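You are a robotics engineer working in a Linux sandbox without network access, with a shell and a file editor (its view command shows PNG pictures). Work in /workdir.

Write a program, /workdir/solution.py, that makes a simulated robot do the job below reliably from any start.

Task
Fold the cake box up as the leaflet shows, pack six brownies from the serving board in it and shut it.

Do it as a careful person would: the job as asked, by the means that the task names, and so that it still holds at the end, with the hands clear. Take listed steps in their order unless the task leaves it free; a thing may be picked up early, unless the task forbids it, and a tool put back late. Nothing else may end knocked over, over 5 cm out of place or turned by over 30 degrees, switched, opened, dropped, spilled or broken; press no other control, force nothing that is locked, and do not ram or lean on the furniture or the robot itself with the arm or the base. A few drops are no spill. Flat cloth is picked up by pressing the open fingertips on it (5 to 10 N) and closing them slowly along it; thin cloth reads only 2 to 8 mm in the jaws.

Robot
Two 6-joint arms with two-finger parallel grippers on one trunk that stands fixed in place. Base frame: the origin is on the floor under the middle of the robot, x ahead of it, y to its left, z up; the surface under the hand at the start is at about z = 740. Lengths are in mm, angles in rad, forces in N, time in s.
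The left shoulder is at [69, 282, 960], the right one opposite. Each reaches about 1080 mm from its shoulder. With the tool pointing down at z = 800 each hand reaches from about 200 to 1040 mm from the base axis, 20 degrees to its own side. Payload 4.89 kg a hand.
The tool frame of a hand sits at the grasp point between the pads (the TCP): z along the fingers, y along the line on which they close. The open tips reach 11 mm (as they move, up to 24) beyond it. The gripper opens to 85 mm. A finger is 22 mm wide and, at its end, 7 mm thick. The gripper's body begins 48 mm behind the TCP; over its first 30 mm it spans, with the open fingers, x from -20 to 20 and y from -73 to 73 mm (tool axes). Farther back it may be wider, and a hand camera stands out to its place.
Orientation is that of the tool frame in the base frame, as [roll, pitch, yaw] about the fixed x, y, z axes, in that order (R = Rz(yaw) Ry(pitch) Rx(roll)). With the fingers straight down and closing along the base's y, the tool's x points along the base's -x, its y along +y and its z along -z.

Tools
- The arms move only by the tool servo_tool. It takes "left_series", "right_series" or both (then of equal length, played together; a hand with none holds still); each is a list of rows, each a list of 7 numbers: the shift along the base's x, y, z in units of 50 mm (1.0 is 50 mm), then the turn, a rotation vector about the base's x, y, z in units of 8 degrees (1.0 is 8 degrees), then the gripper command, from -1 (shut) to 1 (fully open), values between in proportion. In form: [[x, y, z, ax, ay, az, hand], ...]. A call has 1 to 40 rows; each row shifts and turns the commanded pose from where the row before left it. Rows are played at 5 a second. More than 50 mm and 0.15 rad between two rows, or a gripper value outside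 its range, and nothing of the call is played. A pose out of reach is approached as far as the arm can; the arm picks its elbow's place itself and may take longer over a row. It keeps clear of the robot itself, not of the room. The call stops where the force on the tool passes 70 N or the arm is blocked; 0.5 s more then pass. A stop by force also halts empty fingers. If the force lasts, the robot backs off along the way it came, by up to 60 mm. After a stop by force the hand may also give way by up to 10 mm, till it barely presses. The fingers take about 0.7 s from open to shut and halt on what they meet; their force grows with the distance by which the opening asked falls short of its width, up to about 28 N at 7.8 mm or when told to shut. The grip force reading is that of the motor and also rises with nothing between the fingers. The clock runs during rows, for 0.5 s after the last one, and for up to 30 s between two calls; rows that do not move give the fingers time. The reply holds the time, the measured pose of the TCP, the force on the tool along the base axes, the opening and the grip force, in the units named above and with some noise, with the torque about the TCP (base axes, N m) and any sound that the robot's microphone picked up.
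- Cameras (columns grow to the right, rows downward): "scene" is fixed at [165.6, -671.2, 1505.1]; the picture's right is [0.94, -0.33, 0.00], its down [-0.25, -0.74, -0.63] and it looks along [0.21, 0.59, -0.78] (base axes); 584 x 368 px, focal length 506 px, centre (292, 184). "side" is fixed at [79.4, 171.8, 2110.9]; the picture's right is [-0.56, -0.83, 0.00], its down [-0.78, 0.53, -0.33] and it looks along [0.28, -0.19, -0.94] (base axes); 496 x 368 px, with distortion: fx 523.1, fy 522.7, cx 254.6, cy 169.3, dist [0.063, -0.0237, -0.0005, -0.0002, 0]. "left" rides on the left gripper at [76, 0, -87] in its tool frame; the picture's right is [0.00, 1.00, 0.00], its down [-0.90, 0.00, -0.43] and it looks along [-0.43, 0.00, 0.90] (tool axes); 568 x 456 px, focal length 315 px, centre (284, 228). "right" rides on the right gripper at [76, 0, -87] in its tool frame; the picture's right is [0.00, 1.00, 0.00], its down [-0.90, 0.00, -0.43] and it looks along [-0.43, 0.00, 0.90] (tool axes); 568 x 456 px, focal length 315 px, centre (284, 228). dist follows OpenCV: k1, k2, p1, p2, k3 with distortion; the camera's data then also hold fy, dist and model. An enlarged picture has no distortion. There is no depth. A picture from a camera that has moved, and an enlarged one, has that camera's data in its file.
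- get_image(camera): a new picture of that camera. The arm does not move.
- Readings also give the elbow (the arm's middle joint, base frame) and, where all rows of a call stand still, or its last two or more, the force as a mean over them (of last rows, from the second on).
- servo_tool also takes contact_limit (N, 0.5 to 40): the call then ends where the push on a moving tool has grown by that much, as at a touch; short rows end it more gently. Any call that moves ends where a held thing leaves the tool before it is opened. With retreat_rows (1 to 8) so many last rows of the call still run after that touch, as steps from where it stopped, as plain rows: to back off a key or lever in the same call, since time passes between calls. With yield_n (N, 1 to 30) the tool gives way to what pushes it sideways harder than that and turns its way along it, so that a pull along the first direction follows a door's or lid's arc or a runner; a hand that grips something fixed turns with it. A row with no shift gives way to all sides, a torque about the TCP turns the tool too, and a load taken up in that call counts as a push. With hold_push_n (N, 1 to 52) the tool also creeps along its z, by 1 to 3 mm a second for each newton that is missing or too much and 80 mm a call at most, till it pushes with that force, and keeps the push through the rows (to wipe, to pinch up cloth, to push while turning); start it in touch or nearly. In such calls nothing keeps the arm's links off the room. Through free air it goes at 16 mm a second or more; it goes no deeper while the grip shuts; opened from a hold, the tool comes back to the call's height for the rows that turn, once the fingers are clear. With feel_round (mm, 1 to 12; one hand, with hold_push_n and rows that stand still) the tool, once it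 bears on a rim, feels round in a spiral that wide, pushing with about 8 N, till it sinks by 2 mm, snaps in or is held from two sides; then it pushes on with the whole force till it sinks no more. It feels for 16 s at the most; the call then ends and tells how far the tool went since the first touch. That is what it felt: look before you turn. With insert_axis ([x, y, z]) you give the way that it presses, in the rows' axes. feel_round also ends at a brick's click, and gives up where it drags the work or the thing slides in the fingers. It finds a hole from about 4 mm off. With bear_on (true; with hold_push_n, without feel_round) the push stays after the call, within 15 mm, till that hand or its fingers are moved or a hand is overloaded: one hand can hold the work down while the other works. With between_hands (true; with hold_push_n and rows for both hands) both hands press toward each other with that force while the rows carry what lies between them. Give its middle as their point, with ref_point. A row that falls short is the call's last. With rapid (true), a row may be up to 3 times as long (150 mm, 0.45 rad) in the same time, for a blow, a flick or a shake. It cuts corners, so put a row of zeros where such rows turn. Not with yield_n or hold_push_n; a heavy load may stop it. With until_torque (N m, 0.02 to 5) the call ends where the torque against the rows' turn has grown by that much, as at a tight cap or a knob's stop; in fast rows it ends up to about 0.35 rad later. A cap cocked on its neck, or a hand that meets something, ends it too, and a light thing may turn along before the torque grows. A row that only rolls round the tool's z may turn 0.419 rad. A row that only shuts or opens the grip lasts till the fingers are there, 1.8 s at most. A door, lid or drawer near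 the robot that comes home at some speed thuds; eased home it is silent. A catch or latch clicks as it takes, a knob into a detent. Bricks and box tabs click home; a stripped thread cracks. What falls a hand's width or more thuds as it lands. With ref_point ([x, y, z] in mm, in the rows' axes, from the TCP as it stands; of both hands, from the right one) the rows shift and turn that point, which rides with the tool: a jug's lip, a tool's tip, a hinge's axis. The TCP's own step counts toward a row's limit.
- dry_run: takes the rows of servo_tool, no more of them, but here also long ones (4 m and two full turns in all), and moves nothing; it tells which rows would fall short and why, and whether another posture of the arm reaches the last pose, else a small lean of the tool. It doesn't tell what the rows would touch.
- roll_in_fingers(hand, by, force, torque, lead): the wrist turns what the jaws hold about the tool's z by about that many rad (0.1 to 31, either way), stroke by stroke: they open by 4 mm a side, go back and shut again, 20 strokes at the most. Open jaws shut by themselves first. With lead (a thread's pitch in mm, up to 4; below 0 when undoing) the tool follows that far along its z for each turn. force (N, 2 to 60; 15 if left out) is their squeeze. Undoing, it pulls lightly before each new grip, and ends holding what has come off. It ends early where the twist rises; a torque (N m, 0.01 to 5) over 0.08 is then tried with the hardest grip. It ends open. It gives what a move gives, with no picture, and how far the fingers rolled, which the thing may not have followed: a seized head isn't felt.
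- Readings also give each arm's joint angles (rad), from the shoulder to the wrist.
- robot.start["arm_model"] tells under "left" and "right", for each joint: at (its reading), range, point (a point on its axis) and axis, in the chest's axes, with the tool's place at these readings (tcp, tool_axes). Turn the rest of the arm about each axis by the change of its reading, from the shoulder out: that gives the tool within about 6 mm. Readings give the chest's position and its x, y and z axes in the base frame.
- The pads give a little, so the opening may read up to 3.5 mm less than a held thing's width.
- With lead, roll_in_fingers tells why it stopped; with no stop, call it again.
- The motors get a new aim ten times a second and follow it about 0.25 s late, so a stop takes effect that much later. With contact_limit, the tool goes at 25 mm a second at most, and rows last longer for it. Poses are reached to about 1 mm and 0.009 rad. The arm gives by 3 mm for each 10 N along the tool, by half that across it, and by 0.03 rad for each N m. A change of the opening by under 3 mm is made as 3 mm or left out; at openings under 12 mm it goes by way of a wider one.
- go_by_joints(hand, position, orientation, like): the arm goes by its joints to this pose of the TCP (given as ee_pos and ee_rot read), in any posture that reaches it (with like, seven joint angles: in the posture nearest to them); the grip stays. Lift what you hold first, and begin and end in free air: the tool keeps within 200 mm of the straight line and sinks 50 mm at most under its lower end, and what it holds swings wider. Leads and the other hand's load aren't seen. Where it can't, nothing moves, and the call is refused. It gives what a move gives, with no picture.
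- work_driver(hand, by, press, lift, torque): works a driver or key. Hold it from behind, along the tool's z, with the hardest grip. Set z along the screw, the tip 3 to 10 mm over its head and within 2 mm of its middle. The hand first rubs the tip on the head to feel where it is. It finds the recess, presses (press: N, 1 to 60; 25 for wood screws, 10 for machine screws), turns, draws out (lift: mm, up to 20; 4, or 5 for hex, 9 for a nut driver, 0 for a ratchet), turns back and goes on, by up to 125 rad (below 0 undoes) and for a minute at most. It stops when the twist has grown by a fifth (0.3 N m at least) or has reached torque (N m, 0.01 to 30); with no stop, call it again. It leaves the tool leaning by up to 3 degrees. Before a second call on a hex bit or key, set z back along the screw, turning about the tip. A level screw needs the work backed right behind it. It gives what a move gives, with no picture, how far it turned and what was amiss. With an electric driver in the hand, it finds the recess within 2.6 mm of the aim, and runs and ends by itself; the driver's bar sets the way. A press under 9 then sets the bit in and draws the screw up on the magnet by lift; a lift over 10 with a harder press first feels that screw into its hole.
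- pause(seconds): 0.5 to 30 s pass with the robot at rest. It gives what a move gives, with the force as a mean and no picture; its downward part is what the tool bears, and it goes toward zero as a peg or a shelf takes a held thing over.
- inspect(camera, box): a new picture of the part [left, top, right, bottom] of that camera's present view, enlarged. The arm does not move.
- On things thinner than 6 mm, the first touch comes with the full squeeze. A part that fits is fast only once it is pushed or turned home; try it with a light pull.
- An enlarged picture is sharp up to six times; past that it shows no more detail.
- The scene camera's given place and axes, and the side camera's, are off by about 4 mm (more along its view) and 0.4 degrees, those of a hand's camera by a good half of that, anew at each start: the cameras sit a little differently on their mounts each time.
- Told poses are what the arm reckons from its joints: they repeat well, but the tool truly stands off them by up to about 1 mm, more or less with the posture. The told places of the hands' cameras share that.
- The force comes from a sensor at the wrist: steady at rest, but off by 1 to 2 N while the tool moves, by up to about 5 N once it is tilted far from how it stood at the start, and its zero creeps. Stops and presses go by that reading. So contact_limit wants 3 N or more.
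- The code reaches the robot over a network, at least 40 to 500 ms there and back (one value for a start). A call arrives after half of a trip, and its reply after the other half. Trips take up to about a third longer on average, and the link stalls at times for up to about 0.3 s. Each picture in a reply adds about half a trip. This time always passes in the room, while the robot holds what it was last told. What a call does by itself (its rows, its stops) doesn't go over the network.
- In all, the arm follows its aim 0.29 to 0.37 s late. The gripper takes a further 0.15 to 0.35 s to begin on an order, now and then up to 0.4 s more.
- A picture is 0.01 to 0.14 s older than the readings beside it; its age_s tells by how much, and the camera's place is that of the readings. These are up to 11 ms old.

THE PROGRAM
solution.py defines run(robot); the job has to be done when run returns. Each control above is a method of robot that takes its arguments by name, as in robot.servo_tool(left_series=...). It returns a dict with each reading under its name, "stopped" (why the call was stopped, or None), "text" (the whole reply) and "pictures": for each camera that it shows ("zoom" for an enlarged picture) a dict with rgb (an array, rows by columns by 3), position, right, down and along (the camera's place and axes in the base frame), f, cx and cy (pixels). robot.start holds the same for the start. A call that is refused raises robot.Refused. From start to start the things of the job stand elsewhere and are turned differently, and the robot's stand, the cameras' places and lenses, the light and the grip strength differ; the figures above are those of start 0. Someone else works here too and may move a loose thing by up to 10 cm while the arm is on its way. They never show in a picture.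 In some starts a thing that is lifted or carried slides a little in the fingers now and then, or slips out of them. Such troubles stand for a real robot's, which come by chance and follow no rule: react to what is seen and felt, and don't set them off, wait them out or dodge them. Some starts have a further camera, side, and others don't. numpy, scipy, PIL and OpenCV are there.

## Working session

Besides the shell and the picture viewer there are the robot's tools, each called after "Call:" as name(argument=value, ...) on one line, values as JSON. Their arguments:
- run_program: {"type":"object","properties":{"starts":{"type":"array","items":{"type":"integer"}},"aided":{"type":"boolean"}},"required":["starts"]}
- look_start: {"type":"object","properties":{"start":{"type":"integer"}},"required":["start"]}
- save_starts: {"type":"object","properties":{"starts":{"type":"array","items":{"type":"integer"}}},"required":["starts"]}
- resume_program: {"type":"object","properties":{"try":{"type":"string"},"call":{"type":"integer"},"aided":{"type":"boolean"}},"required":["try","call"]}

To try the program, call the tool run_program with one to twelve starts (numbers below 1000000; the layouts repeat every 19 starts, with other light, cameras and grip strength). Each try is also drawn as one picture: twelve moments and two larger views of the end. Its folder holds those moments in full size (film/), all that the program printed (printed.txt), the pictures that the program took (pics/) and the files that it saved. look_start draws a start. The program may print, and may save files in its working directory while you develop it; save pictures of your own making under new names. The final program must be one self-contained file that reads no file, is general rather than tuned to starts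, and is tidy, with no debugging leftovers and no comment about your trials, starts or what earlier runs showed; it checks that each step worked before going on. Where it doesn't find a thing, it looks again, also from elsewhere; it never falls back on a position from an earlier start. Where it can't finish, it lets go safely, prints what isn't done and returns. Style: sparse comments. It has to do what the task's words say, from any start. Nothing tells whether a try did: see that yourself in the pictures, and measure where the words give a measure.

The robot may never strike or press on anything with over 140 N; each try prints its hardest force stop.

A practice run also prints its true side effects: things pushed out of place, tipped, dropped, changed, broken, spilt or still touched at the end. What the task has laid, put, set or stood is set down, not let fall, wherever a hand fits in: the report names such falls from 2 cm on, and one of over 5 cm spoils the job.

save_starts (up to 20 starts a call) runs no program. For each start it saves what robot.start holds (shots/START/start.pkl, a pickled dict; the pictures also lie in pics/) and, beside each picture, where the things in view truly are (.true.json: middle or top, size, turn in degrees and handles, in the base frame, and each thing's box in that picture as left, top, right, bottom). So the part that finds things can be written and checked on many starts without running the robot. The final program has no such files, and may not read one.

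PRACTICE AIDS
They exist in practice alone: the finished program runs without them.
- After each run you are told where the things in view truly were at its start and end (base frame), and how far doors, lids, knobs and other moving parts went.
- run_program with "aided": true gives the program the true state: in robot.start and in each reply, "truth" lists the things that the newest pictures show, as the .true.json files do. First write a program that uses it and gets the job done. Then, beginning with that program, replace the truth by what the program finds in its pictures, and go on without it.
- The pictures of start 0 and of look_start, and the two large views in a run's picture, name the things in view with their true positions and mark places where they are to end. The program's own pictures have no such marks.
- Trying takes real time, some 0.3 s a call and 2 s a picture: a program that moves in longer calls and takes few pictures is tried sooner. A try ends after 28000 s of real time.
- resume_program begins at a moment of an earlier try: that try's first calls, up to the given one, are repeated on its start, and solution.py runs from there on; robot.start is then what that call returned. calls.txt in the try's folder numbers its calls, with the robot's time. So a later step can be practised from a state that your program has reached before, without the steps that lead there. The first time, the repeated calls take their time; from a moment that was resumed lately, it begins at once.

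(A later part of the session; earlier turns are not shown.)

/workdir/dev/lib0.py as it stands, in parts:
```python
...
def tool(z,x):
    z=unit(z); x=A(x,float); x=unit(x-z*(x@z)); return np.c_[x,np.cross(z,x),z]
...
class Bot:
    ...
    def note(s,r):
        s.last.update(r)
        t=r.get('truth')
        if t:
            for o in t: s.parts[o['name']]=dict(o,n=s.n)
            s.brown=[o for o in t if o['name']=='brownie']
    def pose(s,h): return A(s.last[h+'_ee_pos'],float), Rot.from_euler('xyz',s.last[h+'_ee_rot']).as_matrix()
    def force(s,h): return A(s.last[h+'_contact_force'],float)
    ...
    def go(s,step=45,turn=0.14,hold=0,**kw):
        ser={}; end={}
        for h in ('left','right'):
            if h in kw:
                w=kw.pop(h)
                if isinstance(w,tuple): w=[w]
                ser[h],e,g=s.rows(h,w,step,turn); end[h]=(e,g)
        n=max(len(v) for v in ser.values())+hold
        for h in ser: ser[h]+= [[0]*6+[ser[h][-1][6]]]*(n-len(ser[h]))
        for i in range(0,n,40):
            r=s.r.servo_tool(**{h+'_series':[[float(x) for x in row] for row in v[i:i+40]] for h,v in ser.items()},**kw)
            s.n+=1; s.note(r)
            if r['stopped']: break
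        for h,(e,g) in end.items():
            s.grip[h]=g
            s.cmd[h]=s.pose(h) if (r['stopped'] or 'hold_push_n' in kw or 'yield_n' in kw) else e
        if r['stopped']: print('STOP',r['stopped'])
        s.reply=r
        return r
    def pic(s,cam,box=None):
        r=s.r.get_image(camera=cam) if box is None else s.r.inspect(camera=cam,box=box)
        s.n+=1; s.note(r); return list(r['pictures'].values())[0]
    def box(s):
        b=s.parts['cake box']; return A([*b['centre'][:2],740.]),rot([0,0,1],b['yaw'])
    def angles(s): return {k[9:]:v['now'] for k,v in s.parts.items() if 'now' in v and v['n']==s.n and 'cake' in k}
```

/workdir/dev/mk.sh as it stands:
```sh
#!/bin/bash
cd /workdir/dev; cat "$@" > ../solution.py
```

Call:
run_program(starts=[4], aided=true)

```text
start 4: the program ran to its end; ended at 21 s after 19 calls; force stops 0; side effects: none; picture: runs/004_start4/film.png
truly, at the start (base frame, mm): cake box middle [506.0, -77.0, 741.0], turned 174.0 degrees; brownie middle [724.0, 91.0, 759.0], turned -87.0 degrees; cake box inside top [506.0, -79.0, 743.0], turned 174.0 degrees; brownie middle [760.0, -194.0, 759.0], turned -81.0 degrees; brownie middle [735.0, 20.0, 759.0], turned -82.0 degrees; brownie middle [713.0, 163.0, 759.0], turned -80.0 degrees; brownie middle [738.0, -52.0, 759.0], turned -78.0 degrees; brownie middle [749.0, -123.0, 759.0], turned -85.0 degrees; cake box left lid wing middle [577.0, -295.0, 741.0], turned to 0.0 degrees (shut 90.0, open 0.0); cake box left back ear middle [596.0, -192.0, 741.0], turned to 0.0 degrees (shut 90.0, open 0.0); cake box lid middle [486.0, -284.0, 741.0], turned to 0.0 degrees (shut 90.0, open 0.0); cake box lid flap middle [476.0, -380.0, 741.0], turned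 to 0.0 degrees (shut 90.0, open 0.0); cake box back wall middle [496.0, -183.0, 741.0], turned to -0.0 degrees (shut 90.0, open 0.0); cake box left side middle [607.0, -87.0, 741.0], turned to 0.0 degrees (shut 90.0, open 0.0); cake box right lid wing middle [394.0, -277.0, 741.0], turned to 0.0 degrees (shut 90.0, open 0.0); snowman head middle [753.0, 413.0, 767.0], turned -90.0 degrees
truly, at the end (base frame, mm): cake box middle [506.0, -77.0, 741.0], turned 174.0 degrees; brownie middle [724.0, 91.0, 759.0], turned -87.0 degrees; cake box inside top [506.0, -79.0, 743.0], turned 174.0 degrees; brownie middle [760.0, -194.0, 759.0], turned -81.0 degrees; brownie middle [735.0, 20.0, 759.0], turned -82.0 degrees; brownie middle [713.0, 163.0, 759.0], turned -80.0 degrees; brownie middle [738.0, -52.0, 759.0], turned -78.0 degrees; brownie middle [749.0, -123.0, 759.0], turned -85.0 degrees; cake box left side middle [607.0, -87.0, 741.0], turned to 0.0 degrees (shut 90.0, open 0.0); cake box left back ear middle [596.0, -192.0, 742.0], turned to 0.0 degrees (shut 90.0, open 0.0); cake box left front ear middle [617.0, 20.0, 742.0], turned to -0.0 degrees (shut 90.0, open 0.0); serving board middle [739.0, -16.0, 744.0], turned -83.0 degrees; cake box back wall middle [496.0, -183.0, 741.0], turned to 0.0 degrees (shut 90.0, open 0.0); cake box front wall middle [517.0, 28.0, 741.0], turned to -0.0 degrees (shut 90.0, open 0.0); cake box wall top middle [519.0, 51.0, 741.0], turned to -0.0 degrees (shut 90.0, open 0.0); cake box inner wall middle [521.0, 74.0, 741.0], turned to -0.0 degrees (shut 90.0, open 0.0)
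truly, parts that move: cake box left lid wing turns from 90 (shut) to 0 (open) degrees: 0 at the start, 0 to 0 on the way, 0 at the end; cake box left back ear turns from 90 (shut) to 0 (open) degrees: 0 at the start, 0 to 0 on the way, 0 at the end; cake box lid turns from 90 (shut) to 0 (open) degrees: 0 at the start, 0 to 0 on the way, 0 at the end; cake box lid flap turns from 90 (shut) to 0 (open) degrees: 0 at the start, 0 to 0 on the way, 0 at the end; cake box back wall turns from 90 (shut) to 0 (open) degrees: -0 at the start, -0 to -0 on the way, 0 at the end; cake box left side turns from 90 (shut) to 0 (open) degrees: 0 at the start, 0 to 0 on the way, 0 at the end; cake box right lid wing turns from 90 (shut) to 0 (open) degrees: 0 at the start, 0 to 0 on the way, 0 at the end; cake box front wall turns from 90 (shut) to 0 (open) degrees: -0 at the start, -0 to -0 on the way, -0 at the end
-0.03, 0.02]
left_gripper_width: 85.2
left_grasp_force: 0.0
left_joint angles: [-0.147, -0.134, 0.0, 1.934, 1.799, 1.571, -0.145]
left_elbow: [5.1, 405.1, 1380.8]
right_ee_pos: [505.6, -77.1, 780.0]
right_ee_rot: [3.137, 0.002, -3.141]
right_contact_force: [0.1, 0.1, -0.7]
right_moment: [-0.02, 0.02, -0.01]
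right_gripper_width: 0.0
right_grasp_force: 24.6
right_joint angles: [0.414, 0.504, 0.0, 1.979, 2.489, 1.567, 0.414]
right_elbow: [246.1, -331.1, 1331.7]
right joints allow a turn about the tool's z of: [2.618, -3.316]
chest position: [-0.1, 0.1, 959.9]
chest axes: [[1.0, 0.0, 0.0001], [0.0, 1.0, 0.0], [-0.0001, 0.0, 1.0]]
STOP stopped in row 11 (right hand): the force on the tool changed by as much as was asked; the commanded pose now lies on the row's line, as far along as the tool got
time: 19.4
left_ee_pos: [500.0, 349.4, 1049.6]
left_ee_rot: [-3.141, 0.0, -3.142]
left_contact_force: [-0.1, 0.4, 0.0]
left_moment: [-0.04, -0.01, 0.0]
left_gripper_width: 85.2
left_grasp_force: 0.0
left_joint angles: [-0.147, -0.134, 0.0, 1.934, 1.801, 1.571, -0.145]
left_elbow: [5.1, 405.1, 1380.8]
right_ee_pos: [645.6, -91.5, 763.7]
right_ee_rot: [3.138, 0.001, -3.141]
right_contact_force: [0.3, 0.4, 0.7]
right_moment: [-0.05, 0.04, 0.01]
right_gripper_width: 0.0
right_grasp_force: 24.4
right_joint angles: [0.309, 0.714, 0.0, 1.637, 2.353, 1.567, 0.309]
right_elbow: [323.1, -329.0, 1281.0]
right joints allow a turn about the tool's z of: [2.618, -3.316]
chest position: [-0.0, 0.1, 959.9]
chest axes: [[1.0, 0.0, 0.0], [0.0, 1.0, 0.0], [0.0, 0.0, 1.0]]
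stopped in row 11 (right hand): the force on the tool changed by as much as was asked; the commanded pose now lies on the row's line, as far along as the tool got
time: 20.4
left_ee_pos: [500.0, 349.4, 1049.6]
left_ee_rot: [-3.141, 0.0, -3.142]
left_contact_force: [-0.4, 0.2, 0.4]
left_mean force: [-0.13, 0.23, 0.32]
left_moment: [-0.01, -0.06, 0.01]
left_gripper_width: 85.2
left_grasp_force: 0.1
left_joint angles: [-0.147, -0.134, 0.0, 1.934, 1.801, 1.571, -0.145]
left_elbow: [5.1, 405.1, 1380.8]
right_ee_pos: [645.6, -91.5, 763.7]
right_ee_rot: [3.136, 0.001, -3.141]
right_contact_force: [0.3, 0.0, 0.2]
right_mean force: [0.31, 0.11, 0.4]
right_moment: [0.0, 0.05, 0.01]
right_gripper_width: 0.0
right_grasp_force: 24.2
right_joint angles: [0.309, 0.714, 0.0, 1.637, 2.354, 1.567, 0.309]
right_elbow: [323.1, -329.0, 1281.0]
chest position: [-0.0, 0.1, 959.9]
chest axes: [[1.0, 0.0, 0.0], [0.0, 1.0, 0.0], [0.0, 0.0, 1.0]]
```

```bash
cd /workdir/runs/004_start4; grep -v -E "^left_|chest|elbow|joint" printed.txt; ls pics/*.png; cat calls.txt
```

```text
[506. -77. 740.]
time: 4.0
right_ee_pos: [536.4, -77.2, 957.7]
right_ee_rot: [-3.141, -0.443, -3.138]
right_contact_force: [-0.9, -0.3, -1.0]
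right_moment: [0.02, -0.04, 0.02]
right_gripper_width: 85.2
right_grasp_force: 0.1
[536.9 -77.  957.9] [] [ 0.  0. -1.]
time: 5.8
right_ee_pos: [515.6, -277.0, 888.3]
right_ee_rot: [3.14, -0.445, 3.141]
right_contact_force: [-0.8, 0.3, -0.7]
right_moment: [-0.05, -0.03, 0.05]
right_gripper_width: 85.2
right_grasp_force: 0.1
[ 516.1 -275.9  888.1] [] [ 0.  0. -1.]
time: 8.2
right_ee_pos: [547.4, 31.8, 847.8]
right_ee_rot: [-3.137, -0.445, 3.141]
right_contact_force: [-0.8, -0.1, -1.1]
right_moment: [-0.02, -0.02, 0.03]
right_gripper_width: 85.2
right_grasp_force: 0.0
[548.5  32.4 848.2] [] [ 0.  0. -1.]
STOP stopped in row 9 (right hand): the force on the tool changed by as much as was asked; the commanded pose now lies on the row's line, as far along as the tool got
time: 13.0
right_ee_pos: [505.3, -77.8, 766.8]
right_ee_rot: [-3.138, -0.002, -3.142]
right_contact_force: [0.4, 0.4, 0.4]
right_moment: [-0.04, 0.03, 0.0]
right_gripper_width: 0.0
right_grasp_force: 20.0
stopped in row 9 (right hand): the force on the tool changed by as much as was asked; the commanded pose now lies on the row's line, as far along as the tool got
time: 14.1
right_ee_pos: [505.3, -77.8, 766.8]
right_ee_rot: [-3.138, -0.002, -3.142]
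right_contact_force: [0.3, 0.5, 0.4]
right_mean force: [0.28, 0.34, 0.38]
right_moment: [-0.06, 0.05, 0.0]
right_gripper_width: 0.0
right_grasp_force: 19.8
time: 15.2
right_ee_pos: [505.6, -77.1, 780.0]
right_ee_rot: [3.137, 0.002, -3.141]
right_contact_force: [0.1, 0.1, -0.7]
right_moment: [-0.02, 0.02, -0.01]
right_gripper_width: 0.0
right_grasp_force: 24.6
STOP stopped in row 11 (right hand): the force on the tool changed by as much as was asked; the commanded pose now lies on the row's line, as far along as the tool got
time: 19.4
right_ee_pos: [645.6, -91.5, 763.7]
right_ee_rot: [3.138, 0.001, -3.141]
right_contact_force: [0.3, 0.4, 0.7]
right_moment: [-0.05, 0.04, 0.01]
right_gripper_width: 0.0
right_grasp_force: 24.4
stopped in row 11 (right hand): the force on the tool changed by as much as was asked; the commanded pose now lies on the row's line, as far along as the tool got
time: 20.4
right_ee_pos: [645.6, -91.5, 763.7]
right_ee_rot: [3.136, 0.001, -3.141]
right_contact_force: [0.3, 0.0, 0.2]
right_mean force: [0.31, 0.11, 0.4]
right_moment: [0.0, 0.05, 0.01]
right_gripper_width: 0.0
right_grasp_force: 24.2
pics/000_left.png
pics/000_right.png
pics/000_scene.png
pics/000_side.png
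pics/003_right.png
pics/006_right.png
pics/008_right.png
pics/009_zoom.png
pics/010_zoom.png
pics/015_right.png
pics/016_scene.png
pics/022_right.png
1 1.7 s servo_tool
2 4.0 s servo_tool
3 4.0 s get_image
4 5.8 s servo_tool
5 5.8 s get_image
6 8.2 s servo_tool
7 8.2 s get_image
8 8.3 s inspect
9 8.4 s inspect
10 10.6 s servo_tool
11 13.0 s servo_tool
12 14.1 s pause
13 14.1 s get_image
14 14.2 s get_image
15 15.2 s servo_tool
16 16.7 s servo_tool
17 19.4 s servo_tool
18 20.4 s pause
19 20.5 s get_image
```

```bash
cd /workdir/dev; cat > mont.py <<'EOF'
import sys,cv2,numpy as np,glob,os
# usage: mont.py out cols width files...
out=sys.argv[1]; cols=int(sys.argv[2]); W=int(sys.argv[3]); fs=sys.argv[4:]
ims=[]
for f in fs:
    im=cv2.imread(f); h=int(W*0.75); s=min(W/im.shape[1],h/im.shape[0])
    im=cv2.resize(im,None,fx=s,fy=s,interpolation=cv2.INTER_AREA if s<1 else cv2.INTER_CUBIC)
    c=np.zeros((h,W,3),np.uint8); c[:im.shape[0],:im.shape[1]]=im[:h,:W]
    cv2.putText(c,os.path.basename(f)[:-4],(3,14),0,0.5,(0,255,255),1); ims.append(c)
while len(ims)%cols: ims.append(ims[0]*0)
cv2.imwrite(out,np.vstack([np.hstack(ims[i:i+cols]) for i in range(0,len(ims),cols)]))
EOF
cd ../runs/004_start4/pics; python3 /workdir/dev/mont.py /tmp/m.png 3 600 003_right.png 006_right.png 008_right.png 009_zoom.png 015_right.png 016_scene.png
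```

```text
(no output)
```

View /tmp/m.png

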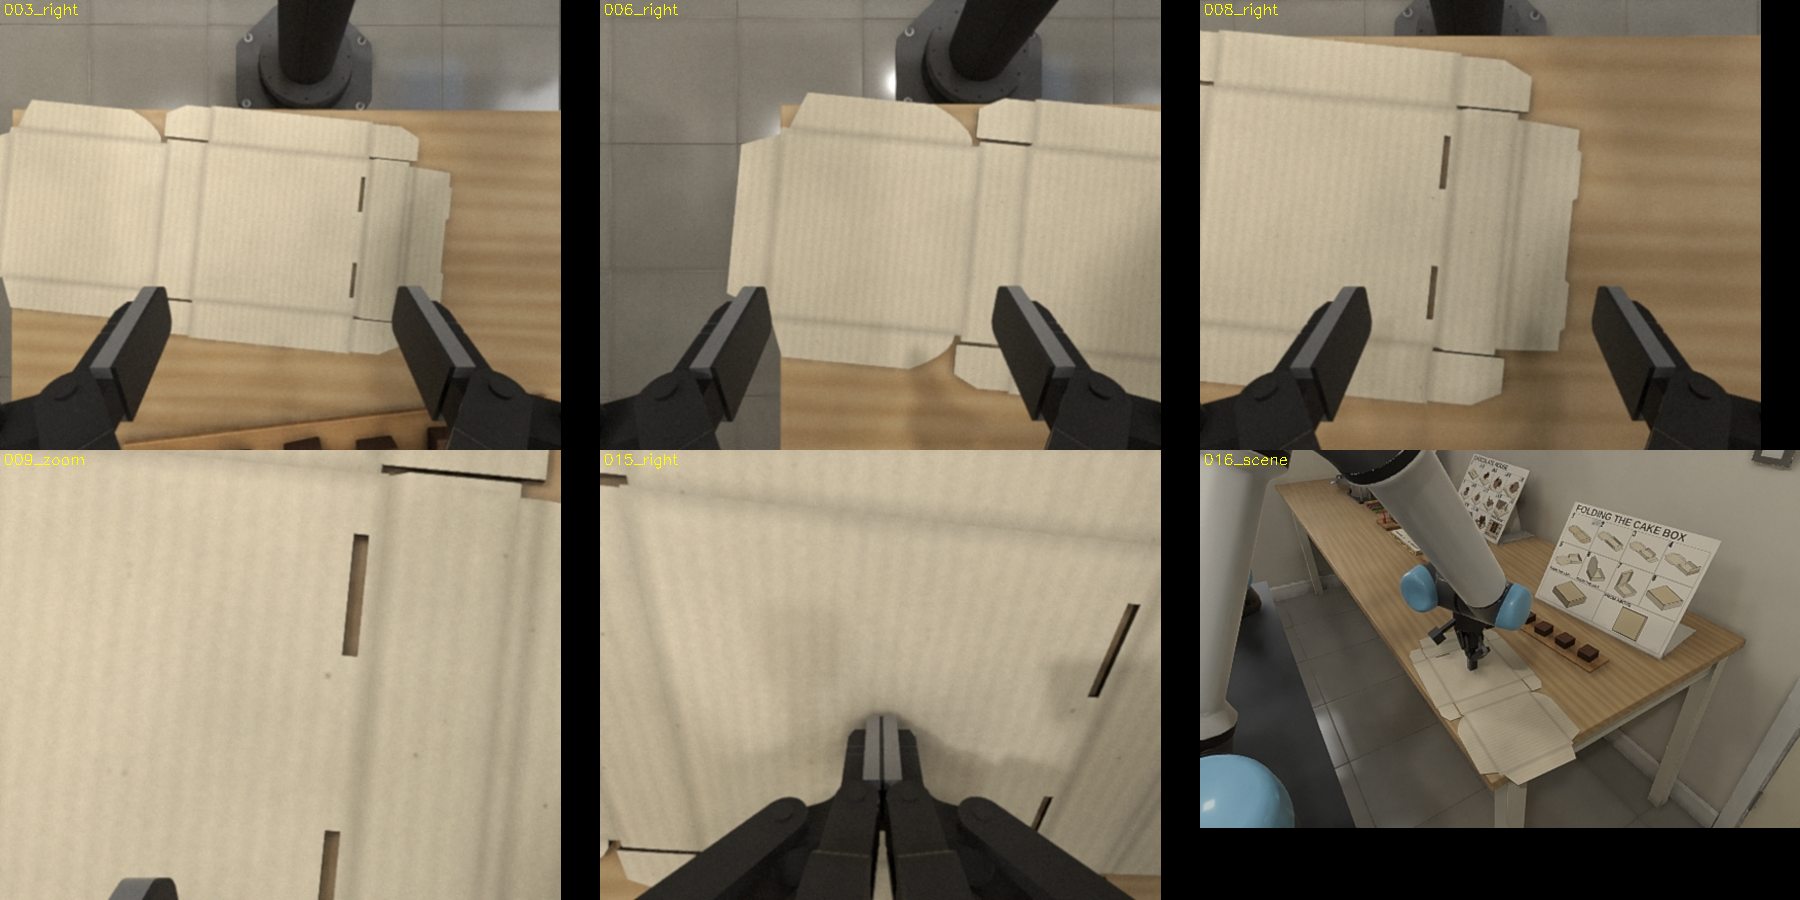

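```bash
cd /workdir/dev; cat > rect.py <<'EOF'
import cv2,numpy as np,json
A=np.array
def load(f):
    p=json.load(open(f[:-4]+'.json')); p['rgb']=cv2.imread(f)[:,:,::-1]; return p
def proj(p,X):
    d=X-A(p['position']); z=d@A(p['along'])
    return p['cx']+p['f']*(d@A(p['right']))/z, p['cy']+p['f']*(d@A(p['down']))/z
if __name__=='__main__':
    a=np.radians(174.2); c=A([506,-77.3,743]); B=A([[np.cos(a),-np.sin(a),0],[np.sin(a),np.cos(a),0],[0,0,1]])
    S=3.5
    ys=np.arange(-190,330,1/S); xs=np.arange(-130,130,1/S)
    Y,X=np.meshgrid(ys,xs); P=c+np.stack([X,Y,0*X],-1)@B.T
    out=np.zeros(X.shape+(3,),np.uint8)
    for f,m in (('006',Y>=40),('008',Y<40)):
        p=load(f'../runs/004_start4/pics/{f}_right.png'); u,v=proj(p,P)
        im=cv2.remap(np.ascontiguousarray(p['rgb']),(u-.5).astype('f'),(v-.5).astype('f'),cv2.INTER_CUBIC); out[m]=im[m]
    for y in range(-180,330,20):
        k=int((y+190)*S); cv2.line(out,(k,0),(k,8),(255,0,0)); cv2.putText(out,str(y),(k-12,22),0,0.4,(255,0,0))
        for x in range(-120,130,20): cv2.circle(out,(k,int((x+130)*S)),1,(255,0,0),-1)
    for x in range(-120,130,20): cv2.putText(out,str(x),(0,int((x+130)*S)+4),0,0.4,(255,0,0))
    cv2.imwrite('/tmp/m.png',out[:,:,::-1])
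EOF
python3 rect.py
```

```text
(no output)
```

View /tmp/m.png

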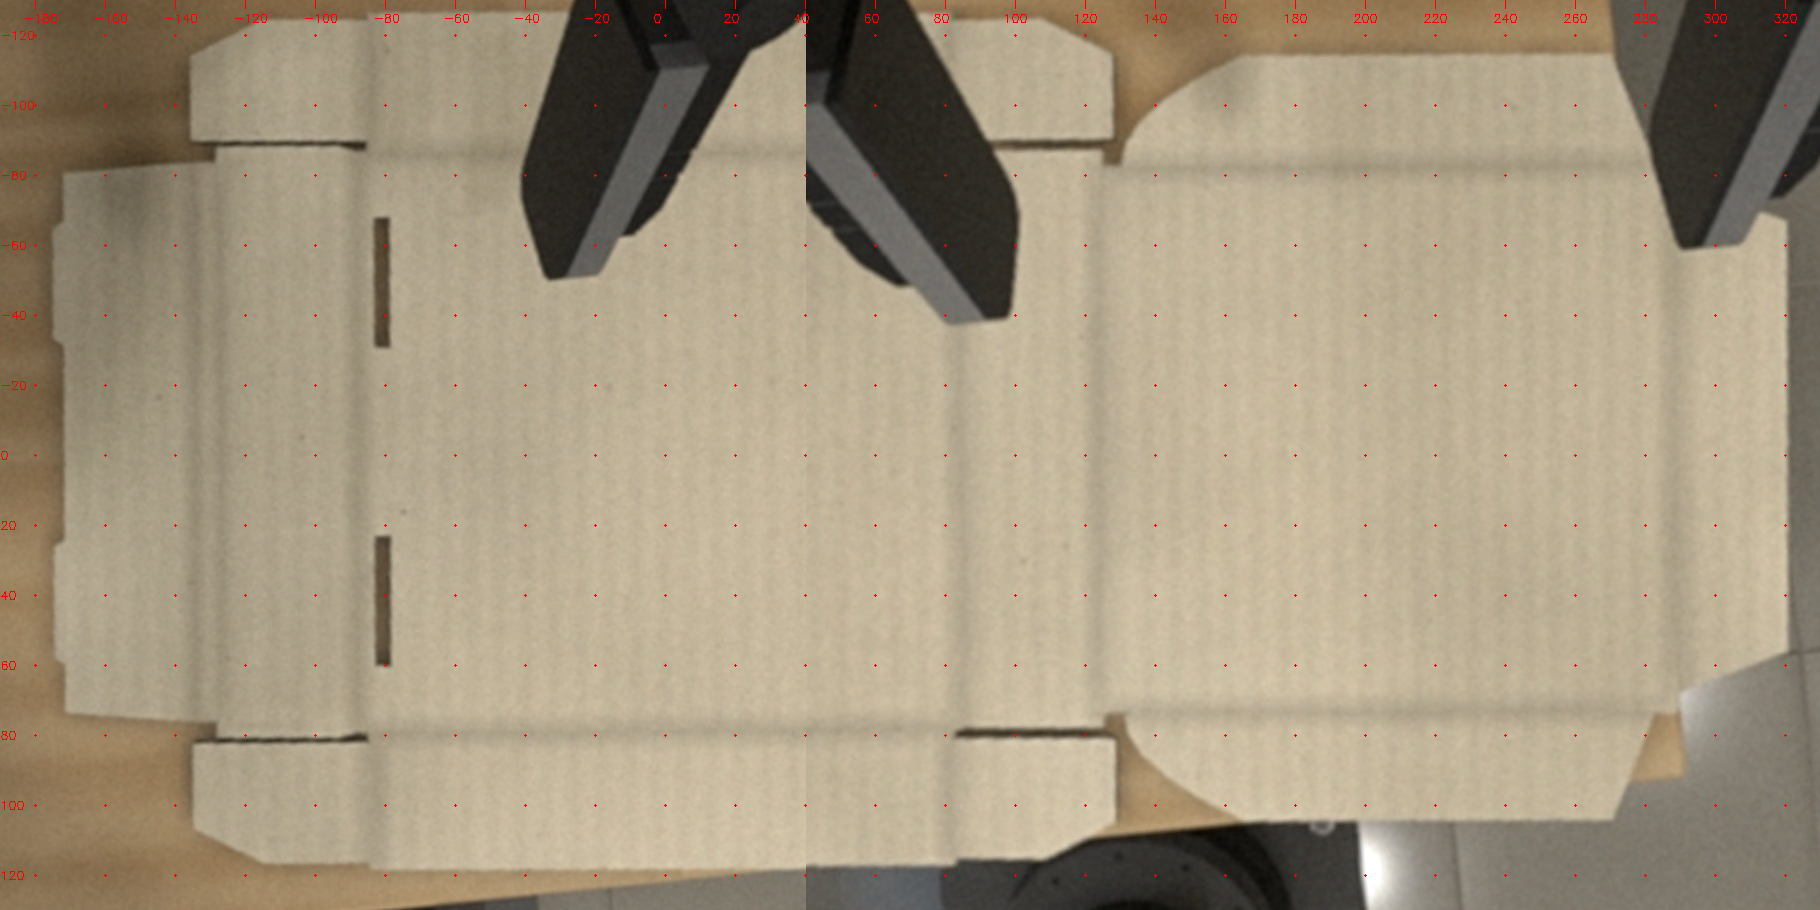

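```bash
cd /workdir/dev; cat >> lib0.py <<'EOF'
TIP=23.7
class Fr:
    def __init__(s,c,B): s.c,s.B=c,B
    def tip(s,p,z,x,g=None,tip=TIP):
        R=s.B@tool(z,x); q=s.c+s.B@A(p,float)-R[:,2]*tip
        return (q,R) if g is None else (q,R,g)
    def loc(s,b,h,tip=TIP):
        p,R=b.pose(h); return s.B.T@(p+R[:,2]*tip-s.c)
def meanf(b,h):
    r=b.r.pause(seconds=0.6); b.note(r); return A(r[h+'_mean force'])
EOF
cat > e2.py <<'EOF'
def run(robot):
    b=Bot(robot); c,B=b.box(); F=Fr(c,B)
    zl=[0,0.5,-0.866]
    b.go(left=F.tip([0,-50,200],zl,[0,-1,0],0), right=F.tip([-135,20,200],[0,-0.3,-1],[0,1,0],0))
    b.go(left=F.tip([0,-50,15],zl,[0,-1,0],0))
    r=b.go(left=F.tip([0,-50,15],zl,[0,-1,0],0),hold=5,hold_push_n=20,bear_on=True); print(r['text'])
    zr=[0,0,-1]
    b.go(right=[F.tip([-137,40,60],zr,[0,1,0]),F.tip([-137,40,8],zr,[0,1,0])])
    b.go(right=F.tip([-137,40,-2],zr,[0,1,0]),contact_limit=3,step=1.5)
    p=F.loc(b,'right'); print('table',p)
    b.go(right=F.tip(p+[0,0,0.6],zr,[0,1,0]))
    f0=meanf(b,'right')
    b.go(right=F.tip(p+[15,0,0.6],zr,[0,1,0]),contact_limit=4,step=1.5)
    p=F.loc(b,'right'); print('edge',p,B.T@(meanf(b,'right')-f0))
    b.pic('right'); print(b.angles())
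    for a in [0,5,10,20,30,45,60]:
        t=np.radians(a)
        b.go(right=F.tip(p+[0.8+39.7*(1-np.cos(t)),0,min(39.7*np.sin(t),12)],zr,[0,1,0]),step=2)
        f=B.T@(meanf(b,'right')-f0); b.pic('right'); print(a,F.loc(b,'right'),f,b.angles())
    b.pic('scene')
EOF
./mk.sh lib0.py e2.py
```

```text
(no output)
```

Call:
run_program(starts=[4], aided=true)

```text
start 4: the program ran to its end; ended at 35 s after 32 calls; force stops 0; side effects: brownie box is still touched; picture: runs/005_start4/film.png
truly, at the start (base frame, mm): cake box middle [506.0, -77.0, 741.0], turned 174.0 degrees; brownie middle [724.0, 91.0, 759.0], turned -87.0 degrees; cake box inside top [506.0, -79.0, 743.0], turned 174.0 degrees; brownie middle [760.0, -194.0, 759.0], turned -81.0 degrees; brownie middle [735.0, 20.0, 759.0], turned -82.0 degrees; brownie middle [713.0, 163.0, 759.0], turned -80.0 degrees; brownie middle [738.0, -52.0, 759.0], turned -78.0 degrees; brownie middle [749.0, -123.0, 759.0], turned -85.0 degrees; cake box left lid wing middle [577.0, -295.0, 741.0], turned to 0.0 degrees (shut 90.0, open 0.0); cake box left back ear middle [596.0, -192.0, 741.0], turned to 0.0 degrees (shut 90.0, open 0.0); cake box lid middle [486.0, -284.0, 741.0], turned to 0.0 degrees (shut 90.0, open 0.0); cake box lid flap middle [476.0, -380.0, 741.0], turned to 0.0 degrees (shut 90.0, open 0.0); cake box back wall middle [496.0, -183.0, 741.0], turned to -0.0 degrees (shut 90.0, open 0.0); cake box left side middle [607.0, -87.0, 741.0], turned to 0.0 degrees (shut 90.0, open 0.0); cake box right lid wing middle [394.0, -277.0, 741.0], turned to 0.0 degrees (shut 90.0, open 0.0); snowman head middle [753.0, 413.0, 767.0], turned -90.0 degrees
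truly, at the end (base frame, mm): cake box middle [507.0, -81.0, 741.0], turned 174.0 degrees; brownie middle [724.0, 91.0, 759.0], turned -87.0 degrees; cake box inside top [506.0, -82.0, 743.0], turned 174.0 degrees; brownie middle [760.0, -194.0, 759.0], turned -81.0 degrees; brownie middle [735.0, 20.0, 759.0], turned -82.0 degrees; brownie middle [713.0, 163.0, 759.0], turned -80.0 degrees; brownie middle [738.0, -52.0, 759.0], turned -78.0 degrees; brownie middle [749.0, -123.0, 759.0], turned -85.0 degrees; cake box left side middle [607.0, -91.0, 742.0], turned to 0.7 degrees (shut 90.0, open 0.0); cake box front wall middle [517.0, 25.0, 741.0], turned to 0.0 degrees (shut 90.0, open 0.0); cake box wall top middle [520.0, 48.0, 742.0], turned to -0.0 degrees (shut 90.0, open 0.0); cake box left back ear middle [596.0, -196.0, 742.0], turned to 0.0 degrees (shut 90.0, open 0.0); cake box inner wall middle [522.0, 70.0, 742.0], turned to -0.0 degrees (shut 90.0, open 0.0); cake box left front ear middle [618.0, 16.0, 742.0], turned to 0.0 degrees (shut 90.0, open 0.0); cake box right front ear middle [417.0, 36.0, 742.0], turned to 0.0 degrees (shut 90.0, open 0.0); cake box right side middle [406.0, -70.0, 741.0], turned to 0.0 degrees (shut 90.0, open 0.0)
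truly, parts that move: cake box left lid wing turns from 90 (shut) to 0 (open) degrees: 0 at the start, 0 to 0 on the way, 0 at the end; cake box left back ear turns from 90 (shut) to 0 (open) degrees: 0 at the start, 0 to 0 on the way, 0 at the end; cake box lid turns from 90 (shut) to 0 (open) degrees: 0 at the start, 0 to 0 on the way, 0 at the end; cake box lid flap turns from 90 (shut) to 0 (open) degrees: 0 at the start, 0 to 0 on the way, 0 at the end; cake box back wall turns from 90 (shut) to 0 (open) degrees: -0 at the start, -0 to -0 on the way, 0 at the end; cake box left side turns from 90 (shut) to 0 (open) degrees: 0 at the start, 0 to 0.7 on the way, 0.7 at the end; cake box right lid wing turns from 90 (shut) to 0 (open) degrees: 0 at the start, 0 to 0 on the way, 0 at the end; cake box front wall turns from 90 (shut) to 0 (open) degrees: -0 at the start, -0 to -0 on the way, 0 at the end
2]
right_ee_rot: [-3.139, 0.293, -1.679]
right_contact_force: [1.1, -0.5, 0.1]
right_mean force: [1.14, -0.58, 0.03]
right_moment: [0.08, 0.15, 0.06]
right_gripper_width: 0.0
right_grasp_force: 24.4
right_joint angles: [0.168, 0.356, 0.0, 1.669, 2.107, 1.29, -1.285]
right_elbow: [205.0, -388.1, 1357.8]
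left joints allow a turn about the tool's z of: [1.745, -4.189]
chest position: [-0.3, 0.2, 959.9]
chest axes: [[1.0, 0.0, 0.0003], [0.0, 1.0, -0.0002], [-0.0003, 0.0002, 1.0]]
STOP stopped in row 7 (right hand): the force on the tool changed by as much as was asked; the commanded pose now lies on the row's line, as far along as the tool got
table [-136.5   40.2    0.3]
STOP stopped in row 9 (right hand): the force on the tool changed by as much as was asked; the commanded pose now lies on the row's line, as far along as the tool got
edge [-127.3   41.     0.8] [-1.8  1.  -0.7]
{'left back ear': 0.0, 'left side': 0.4, 'front wall': 0.0, 'wall top': -0.0, 'inner wall': -0.0, 'left front ear': 0.0, 'right front ear': 0.0, 'right side': 0.0}
0 [-126.9   40.8    0.9] [-3.9  1.8 -1.2] {'left back ear': 0.0, 'left side': 0.4, 'front wall': 0.0, 'wall top': -0.0, 'inner wall': -0.0, 'left front ear': 0.0, 'right front ear': 0.0, 'right side': 0.0}
5 [-126.2   40.5    4.1] [-0.2  0.1 -0.6] {'left back ear': 0.0, 'left side': 0.7, 'front wall': 0.0, 'wall top': -0.0, 'inner wall': -0.0, 'left front ear': 0.0, 'right front ear': 0.0, 'right side': 0.0}
10 [-126.    40.3    7.5] [ 0.   0.2 -0.7] {'left back ear': 0.0, 'left side': 0.7, 'front wall': 0.0, 'wall top': -0.0, 'inner wall': -0.0, 'left front ear': 0.0, 'right front ear': 0.0, 'right side': 0.0}
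20 [-124.    40.    12.2] [-0.   0.2 -0.8] {'left back ear': 0.0, 'left side': 0.7, 'front wall': 0.0, 'wall top': -0.0, 'inner wall': -0.0, 'left front ear': 0.0, 'right front ear': 0.0, 'right side': 0.0}
30 [-120.9   40.2   12.6] [-0.5  0.4 -0.6] {'left back ear': 0.0, 'left side': 0.7, 'front wall': 0.0, 'wall top': -0.0, 'inner wall': -0.0, 'left front ear': 0.0, 'right front ear': 0.0, 'right side': 0.0}
45 [-114.6   40.5   12.6] [-0.3 -0.  -0.5] {'left back ear': 0.0, 'left side': 0.7, 'front wall': 0.0, 'wall top': -0.0, 'inner wall': -0.0, 'left front ear': 0.0, 'right front ear': 0.0, 'right side': 0.0}
60 [-106.8   40.    12.9] [-0.5  0.3 -0.5] {'left back ear': 0.0, 'left side': 0.7, 'front wall': 0.0, 'wall top': -0.0, 'inner wall': -0.0, 'left front ear': 0.0, 'right front ear': 0.0, 'right side': 0.0}
```

```bash
cd /workdir/dev; cat >> lib0.py <<'EOF'
def press(b,F,h,p,z,x,depth=5,g=0):
    b.go(**{h:[F.tip([p[0],p[1],40],z,x,g),F.tip([p[0],p[1],14],z,x,g)]})
    b.go(**{h:F.tip([p[0],p[1],-2],z,x,g)},contact_limit=3,step=1.5)
    q=F.loc(b,h)
    b.go(**{h:F.tip([p[0],p[1],q[2]-depth],z,x,g)},step=2)
    print('press',q,meanf(b,h))
    return q
EOF
cat > e3.py <<'EOF'
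def run(robot):
    b=Bot(robot); c,B=b.box(); F=Fr(c,B)
    zl=[0,0.4,-0.9]
    b.go(left=F.tip([0,-50,200],zl,[0,-1,0],0), right=F.tip([-135,20,200],[0,-0.3,-1],[0,1,0],0))
    press(b,F,'left',[-20,-50],zl,[0,-1,0],9)
    def ang(): 
        b.pic('right'); return b.angles().get('left side')
    for name,zr,xr,off,g,tip in [('outer',[0,0,-1],[0,1,0],7,0,TIP),('narrow',[0,0,-1],[1,0,0],11,0,TIP)]:
      for pre in [3,6]:
        x0=-121-off-5
        b.go(right=[F.tip([x0,40,40],zr,xr,g,tip),F.tip([x0,40,6],zr,xr,g,tip)])
        b.go(right=F.tip([x0,40,-2],zr,xr,g,tip),contact_limit=3,step=1.5)
        p=F.loc(b,'right',tip)
        b.go(right=F.tip(p+[0,0,0.2],zr,xr,g,tip))
        f0=meanf(b,'right')
        b.go(right=F.tip(p+[15,0,0.2],zr,xr,g,tip),contact_limit=3,step=1.5)
        p=F.loc(b,'right',tip); print(name,pre,'edge',p,B.T@(meanf(b,'right')-f0))
        for dz in [0,1,2,3,5,8]:
            b.go(right=F.tip(p+[pre+dz*dz/80,0,dz],zr,xr,g,tip),step=0.7)
            f=B.T@(meanf(b,'right')-f0); print(dz,F.loc(b,'right',tip),f,ang())
        b.go(right=F.tip(p+[-10,0,20],zr,xr,g,tip)); print('rel',ang())
EOF
sed -i "s/if r\['stopped'\]: print('STOP',r\['stopped'\])/if r['stopped'] and 'as much as was asked' not in r['stopped']: print('STOP',r['stopped'])/" lib0.py
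./mk.sh lib0.py e3.py
```

```text
(no output)
```

Call:
run_program(starts=[4], aided=true)

```text
start 4: the program ran to its end; ended at 116 s after 109 calls; force stops 0; side effects: brownie box is still touched; picture: runs/006_start4/film.png
truly, at the start (base frame, mm): cake box middle [506.0, -77.0, 741.0], turned 174.0 degrees; brownie middle [724.0, 91.0, 759.0], turned -87.0 degrees; cake box inside top [506.0, -79.0, 743.0], turned 174.0 degrees; brownie middle [760.0, -194.0, 759.0], turned -81.0 degrees; brownie middle [735.0, 20.0, 759.0], turned -82.0 degrees; brownie middle [713.0, 163.0, 759.0], turned -80.0 degrees; brownie middle [738.0, -52.0, 759.0], turned -78.0 degrees; brownie middle [749.0, -123.0, 759.0], turned -85.0 degrees; cake box left lid wing middle [577.0, -295.0, 741.0], turned to 0.0 degrees (shut 90.0, open 0.0); cake box left back ear middle [596.0, -192.0, 741.0], turned to 0.0 degrees (shut 90.0, open 0.0); cake box lid middle [486.0, -284.0, 741.0], turned to 0.0 degrees (shut 90.0, open 0.0); cake box lid flap middle [476.0, -380.0, 741.0], turned to 0.0 degrees (shut 90.0, open 0.0); cake box back wall middle [496.0, -183.0, 741.0], turned to -0.0 degrees (shut 90.0, open 0.0); cake box left side middle [607.0, -87.0, 741.0], turned to 0.0 degrees (shut 90.0, open 0.0); cake box right lid wing middle [394.0, -277.0, 741.0], turned to 0.0 degrees (shut 90.0, open 0.0); snowman head middle [753.0, 413.0, 767.0], turned -90.0 degrees
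truly, at the end (base frame, mm): cake box middle [491.0, -75.0, 741.0], turned 174.0 degrees; brownie middle [724.0, 91.0, 759.0], turned -87.0 degrees; cake box inside top [491.0, -76.0, 743.0], turned 174.0 degrees; brownie middle [760.0, -194.0, 759.0], turned -81.0 degrees; brownie middle [735.0, 20.0, 759.0], turned -82.0 degrees; brownie middle [713.0, 163.0, 759.0], turned -80.0 degrees; brownie middle [738.0, -52.0, 759.0], turned -78.0 degrees; brownie middle [749.0, -123.0, 759.0], turned -85.0 degrees; cake box front wall middle [503.0, 31.0, 742.0], turned to 0.0 degrees (shut 90.0, open 0.0); cake box left side middle [591.0, -86.0, 741.0], turned to 0.0 degrees (shut 90.0, open 0.0); cake box wall top middle [505.0, 54.0, 742.0], turned to -0.0 degrees (shut 90.0, open 0.0); cake box left front ear middle [603.0, 21.0, 742.0], turned to 0.0 degrees (shut 90.0, open 0.0); cake box left back ear middle [579.0, -191.0, 742.0], turned to 0.1 degrees (shut 90.0, open 0.0); cake box inner wall middle [508.0, 76.0, 742.0], turned to -0.0 degrees (shut 90.0, open 0.0); cake box right front ear middle [403.0, 44.0, 742.0], turned to 0.0 degrees (shut 90.0, open 0.0); cake box right side middle [390.0, -63.0, 742.0], turned to 0.0 degrees (shut 90.0, open 0.0)
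truly, parts that move: cake box left lid wing turns from 90 (shut) to 0 (open) degrees: 0 at the start, 0 to 0 on the way, 0 at the end; cake box left back ear turns from 90 (shut) to 0 (open) degrees: 0 at the start, 0 to 0.1 on the way, 0.1 at the end; cake box lid turns from 90 (shut) to 0 (open) degrees: 0 at the start, 0 to 0 on the way, 0 at the end; cake box lid flap turns from 90 (shut) to 0 (open) degrees: 0 at the start, 0 to 0 on the way, 0 at the end; cake box back wall turns from 90 (shut) to 0 (open) degrees: -0 at the start, -0 to -0 on the way, -0 at the end; cake box left side turns from 90 (shut) to 0 (open) degrees: 0 at the start, -0.1 to 0 on the way, 0 at the end; cake box right lid wing turns from 90 (shut) to 0 (open) degrees: 0 at the start, 0 to 0 on the way, 0 at the end; cake box front wall turns from 90 (shut) to 0 (open) degrees: -0 at the start, -0 to -0 on the way, 0 at the end
press [-20.7 -49.    7.2] [-4.3 -2.1 20.6]
outer 3 edge [-125.1   41.8    2.4] [1.9 0.1 3.5]
0 [-124.    41.6    2.7] [-2.8  0.5  3.6] -0.0
1 [-122.9   41.3    2.6] [-1.5  1.1  2.1] -0.0
2 [-122.8   41.3    2.8] [-0.4  0.1  0.2] -0.0
3 [-122.7   41.4    3.9] [-0.2  0.1 -0.2] -0.0
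5 [-122.7   41.4    6. ] [-0.1 -0.1 -0.4] -0.0
8 [-121.3   41.9    8.6] [-0.3  0.2 -0.6] -0.0
rel -0.0
outer 6 edge [-118.8   39.1    0.7] [-0.8 -0.2  0.3]
0 [-113.9   39.4    2.3] [-2.9  0.2  4.7] -0.1
1 [-113.1   39.1    2.2] [-2.1  0.5  3.2] -0.0
2 [-113.    39.1    2.6] [-0.3  0.   0.8] -0.0
3 [-113.    39.1    2.7] [-0.4 -0.1 -0. ] -0.0
5 [-113.2   39.6    5. ] [-0.2  0.1 -0.3] -0.0
8 [-112.1   38.7    8.5] [-0.2  0.3 -0.6] -0.0
rel -0.0
narrow 3 edge [-123.    39.1    0.2] [-0.3  0.2 -0.1]
0 [-119.9   38.3    0.4] [-0.3  0.3 -0.4] -0.0
1 [-119.8   38.5    1.3] [-0.4  0.2 -0.4] -0.0
2 [-119.9   38.6    2.3] [-0.1  0.2 -0.5] -0.0
3 [-120.2   38.4    3.2] [-0.1  0.  -0.5] -0.0
5 [-120.2   38.3    5. ] [-0.   0.2 -0.5] -0.0
8 [-119.4   38.3    8.6] [-0.1 -0.1 -0.8] -0.0
rel -0.0
narrow 6 edge [-121.7   38.6    0.3] [-0.4  0.2 -0.4]
0 [-115.9   38.4    0.5] [-0.1  0.1 -0.6] 0.0
1 [-115.8   38.2    1.5] [-0.1  0.4 -0.5] 0.0
2 [-115.6   38.4    2.5] [-0.   0.4 -0.6] 0.0
3 [-115.7   38.3    3.5] [-0.   0.3 -0.5] 0.0
5 [-114.5   38.8    5.2] [-0.2  0.1 -0.7] 0.0
8 [-114.4   38.7    8.2] [ 0.   0.2 -0.8] 0.0
rel 0.0
```

```bash
cd /workdir/runs/006_start4/pics; ls *.png | tr '\n' ' '; fs=$(ls *right.png | sed -n '2p;7p;9p;12p;16p;23p'); python3 /workdir/dev/mont.py /tmp/m.png 3 560 $fs
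```

```text
000_left.png 000_right.png 000_scene.png 000_side.png 017_right.png 021_right.png 024_right.png 028_right.png 031_right.png 035_right.png 037_right.png 048_right.png 051_right.png 055_right.png 058_right.png 061_right.png 065_right.png 067_right.png 078_right.png 082_right.png 085_right.png 089_right.png 092_right.png 096_right.png 098_right.png 109_right.png 113_right.png 116_right.png 119_right.png 123_right.png 126_right.png 128_right.png 
```

View /tmp/m.png

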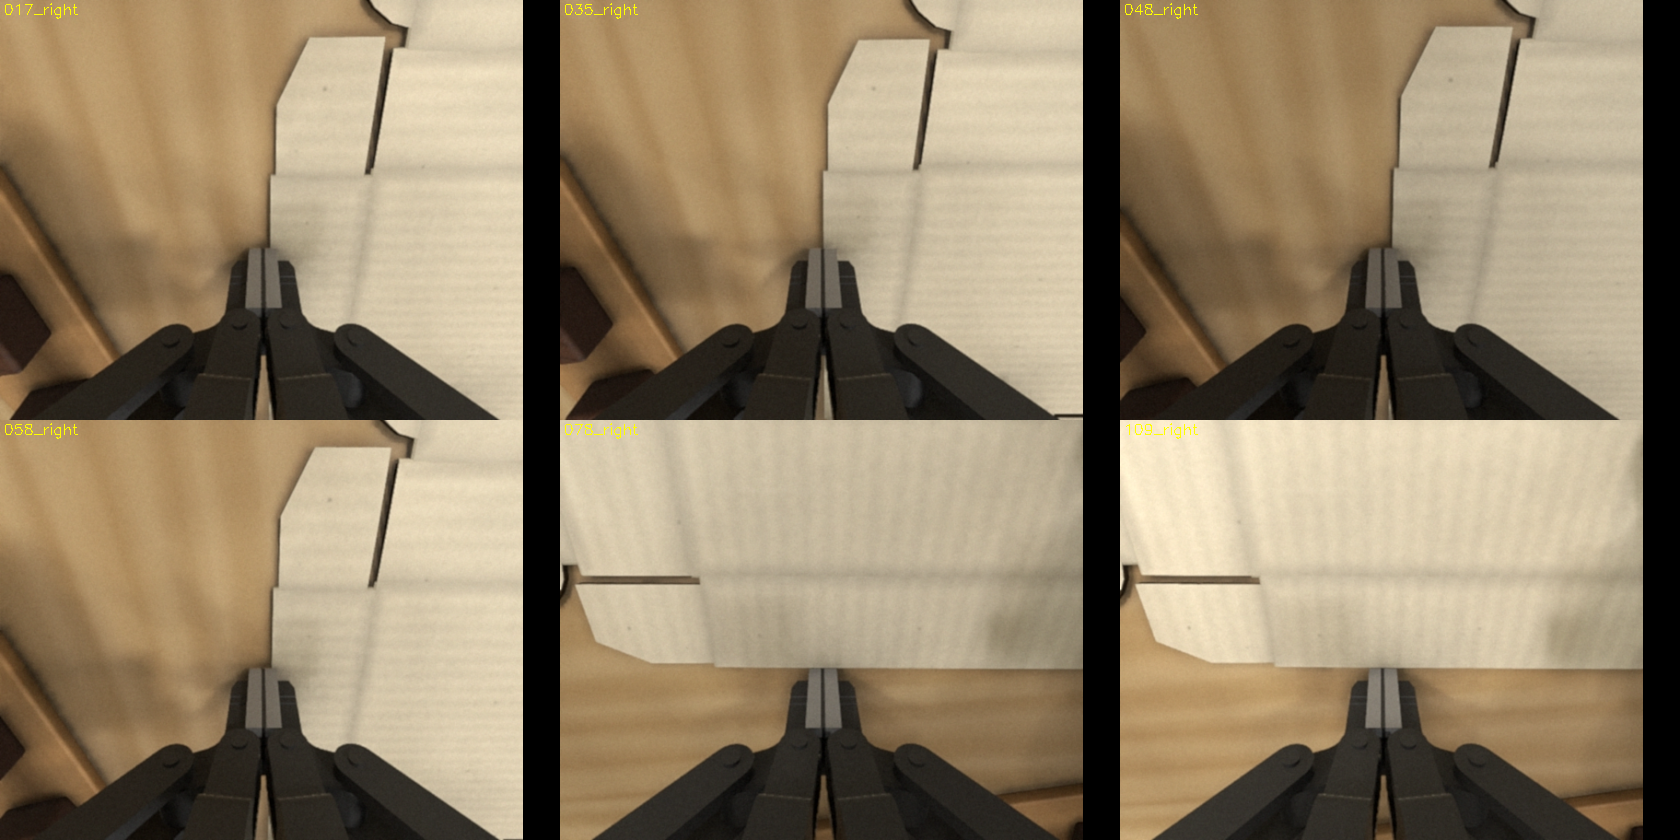

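```bash
cd /workdir/dev; cat > e4.py <<'EOF'
def run(robot):
    b=Bot(robot); c,B=b.box(); F=Fr(c,B)
    zl=[0,0,-1]
    def st(tag): print(tag,round(b.last['time'],1),F.loc(b,'left'),b.force('left'))
    b.go(left=F.tip([0,-50,200],zl,[0,-1,0],0))
    press(b,F,'left',[-20,-50],zl,[0,-1,0],7); st('p')
    for i in range(2): meanf(b,'left'); st('pause')
    b.note(robot.pause(seconds=5)); st('pause5')
    for i in range(3):
        b.go(right=(b.cmd['right'][0]+[0,0,5],b.cmd['right'][1])); st('other')
    for i in range(3):
        b.go(left=b.cmd['left']); st('same')
    for i in range(3):
        b.go(left=(b.cmd['left'][0]-[0,0,2],b.cmd['left'][1])); st('same-2')
    for i in range(3):
        b.go(left=b.cmd['left'],right=(b.cmd['right'][0]+[0,0,5],b.cmd['right'][1])); st('both')
    b.go(left=b.cmd['left'],hold=5,hold_push_n=20,bear_on=True); st('bear')
    for i in range(3):
        b.go(right=(b.cmd['right'][0]+[0,0,5],b.cmd['right'][1])); st('other')
    b.go(right=(b.cmd['right'][0]+[0,0,5],b.cmd['right'][1]),contact_limit=3); st('other cl')
    b.note(robot.pause(seconds=5)); st('pause5')
    b.go(left=(b.cmd['left'][0]+[0,0,1],b.cmd['left'][1])); st('same+1')
    b.go(left=b.cmd['left']); st('same')
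EOF
./mk.sh lib0.py e4.py
```

```text
(no output)
```

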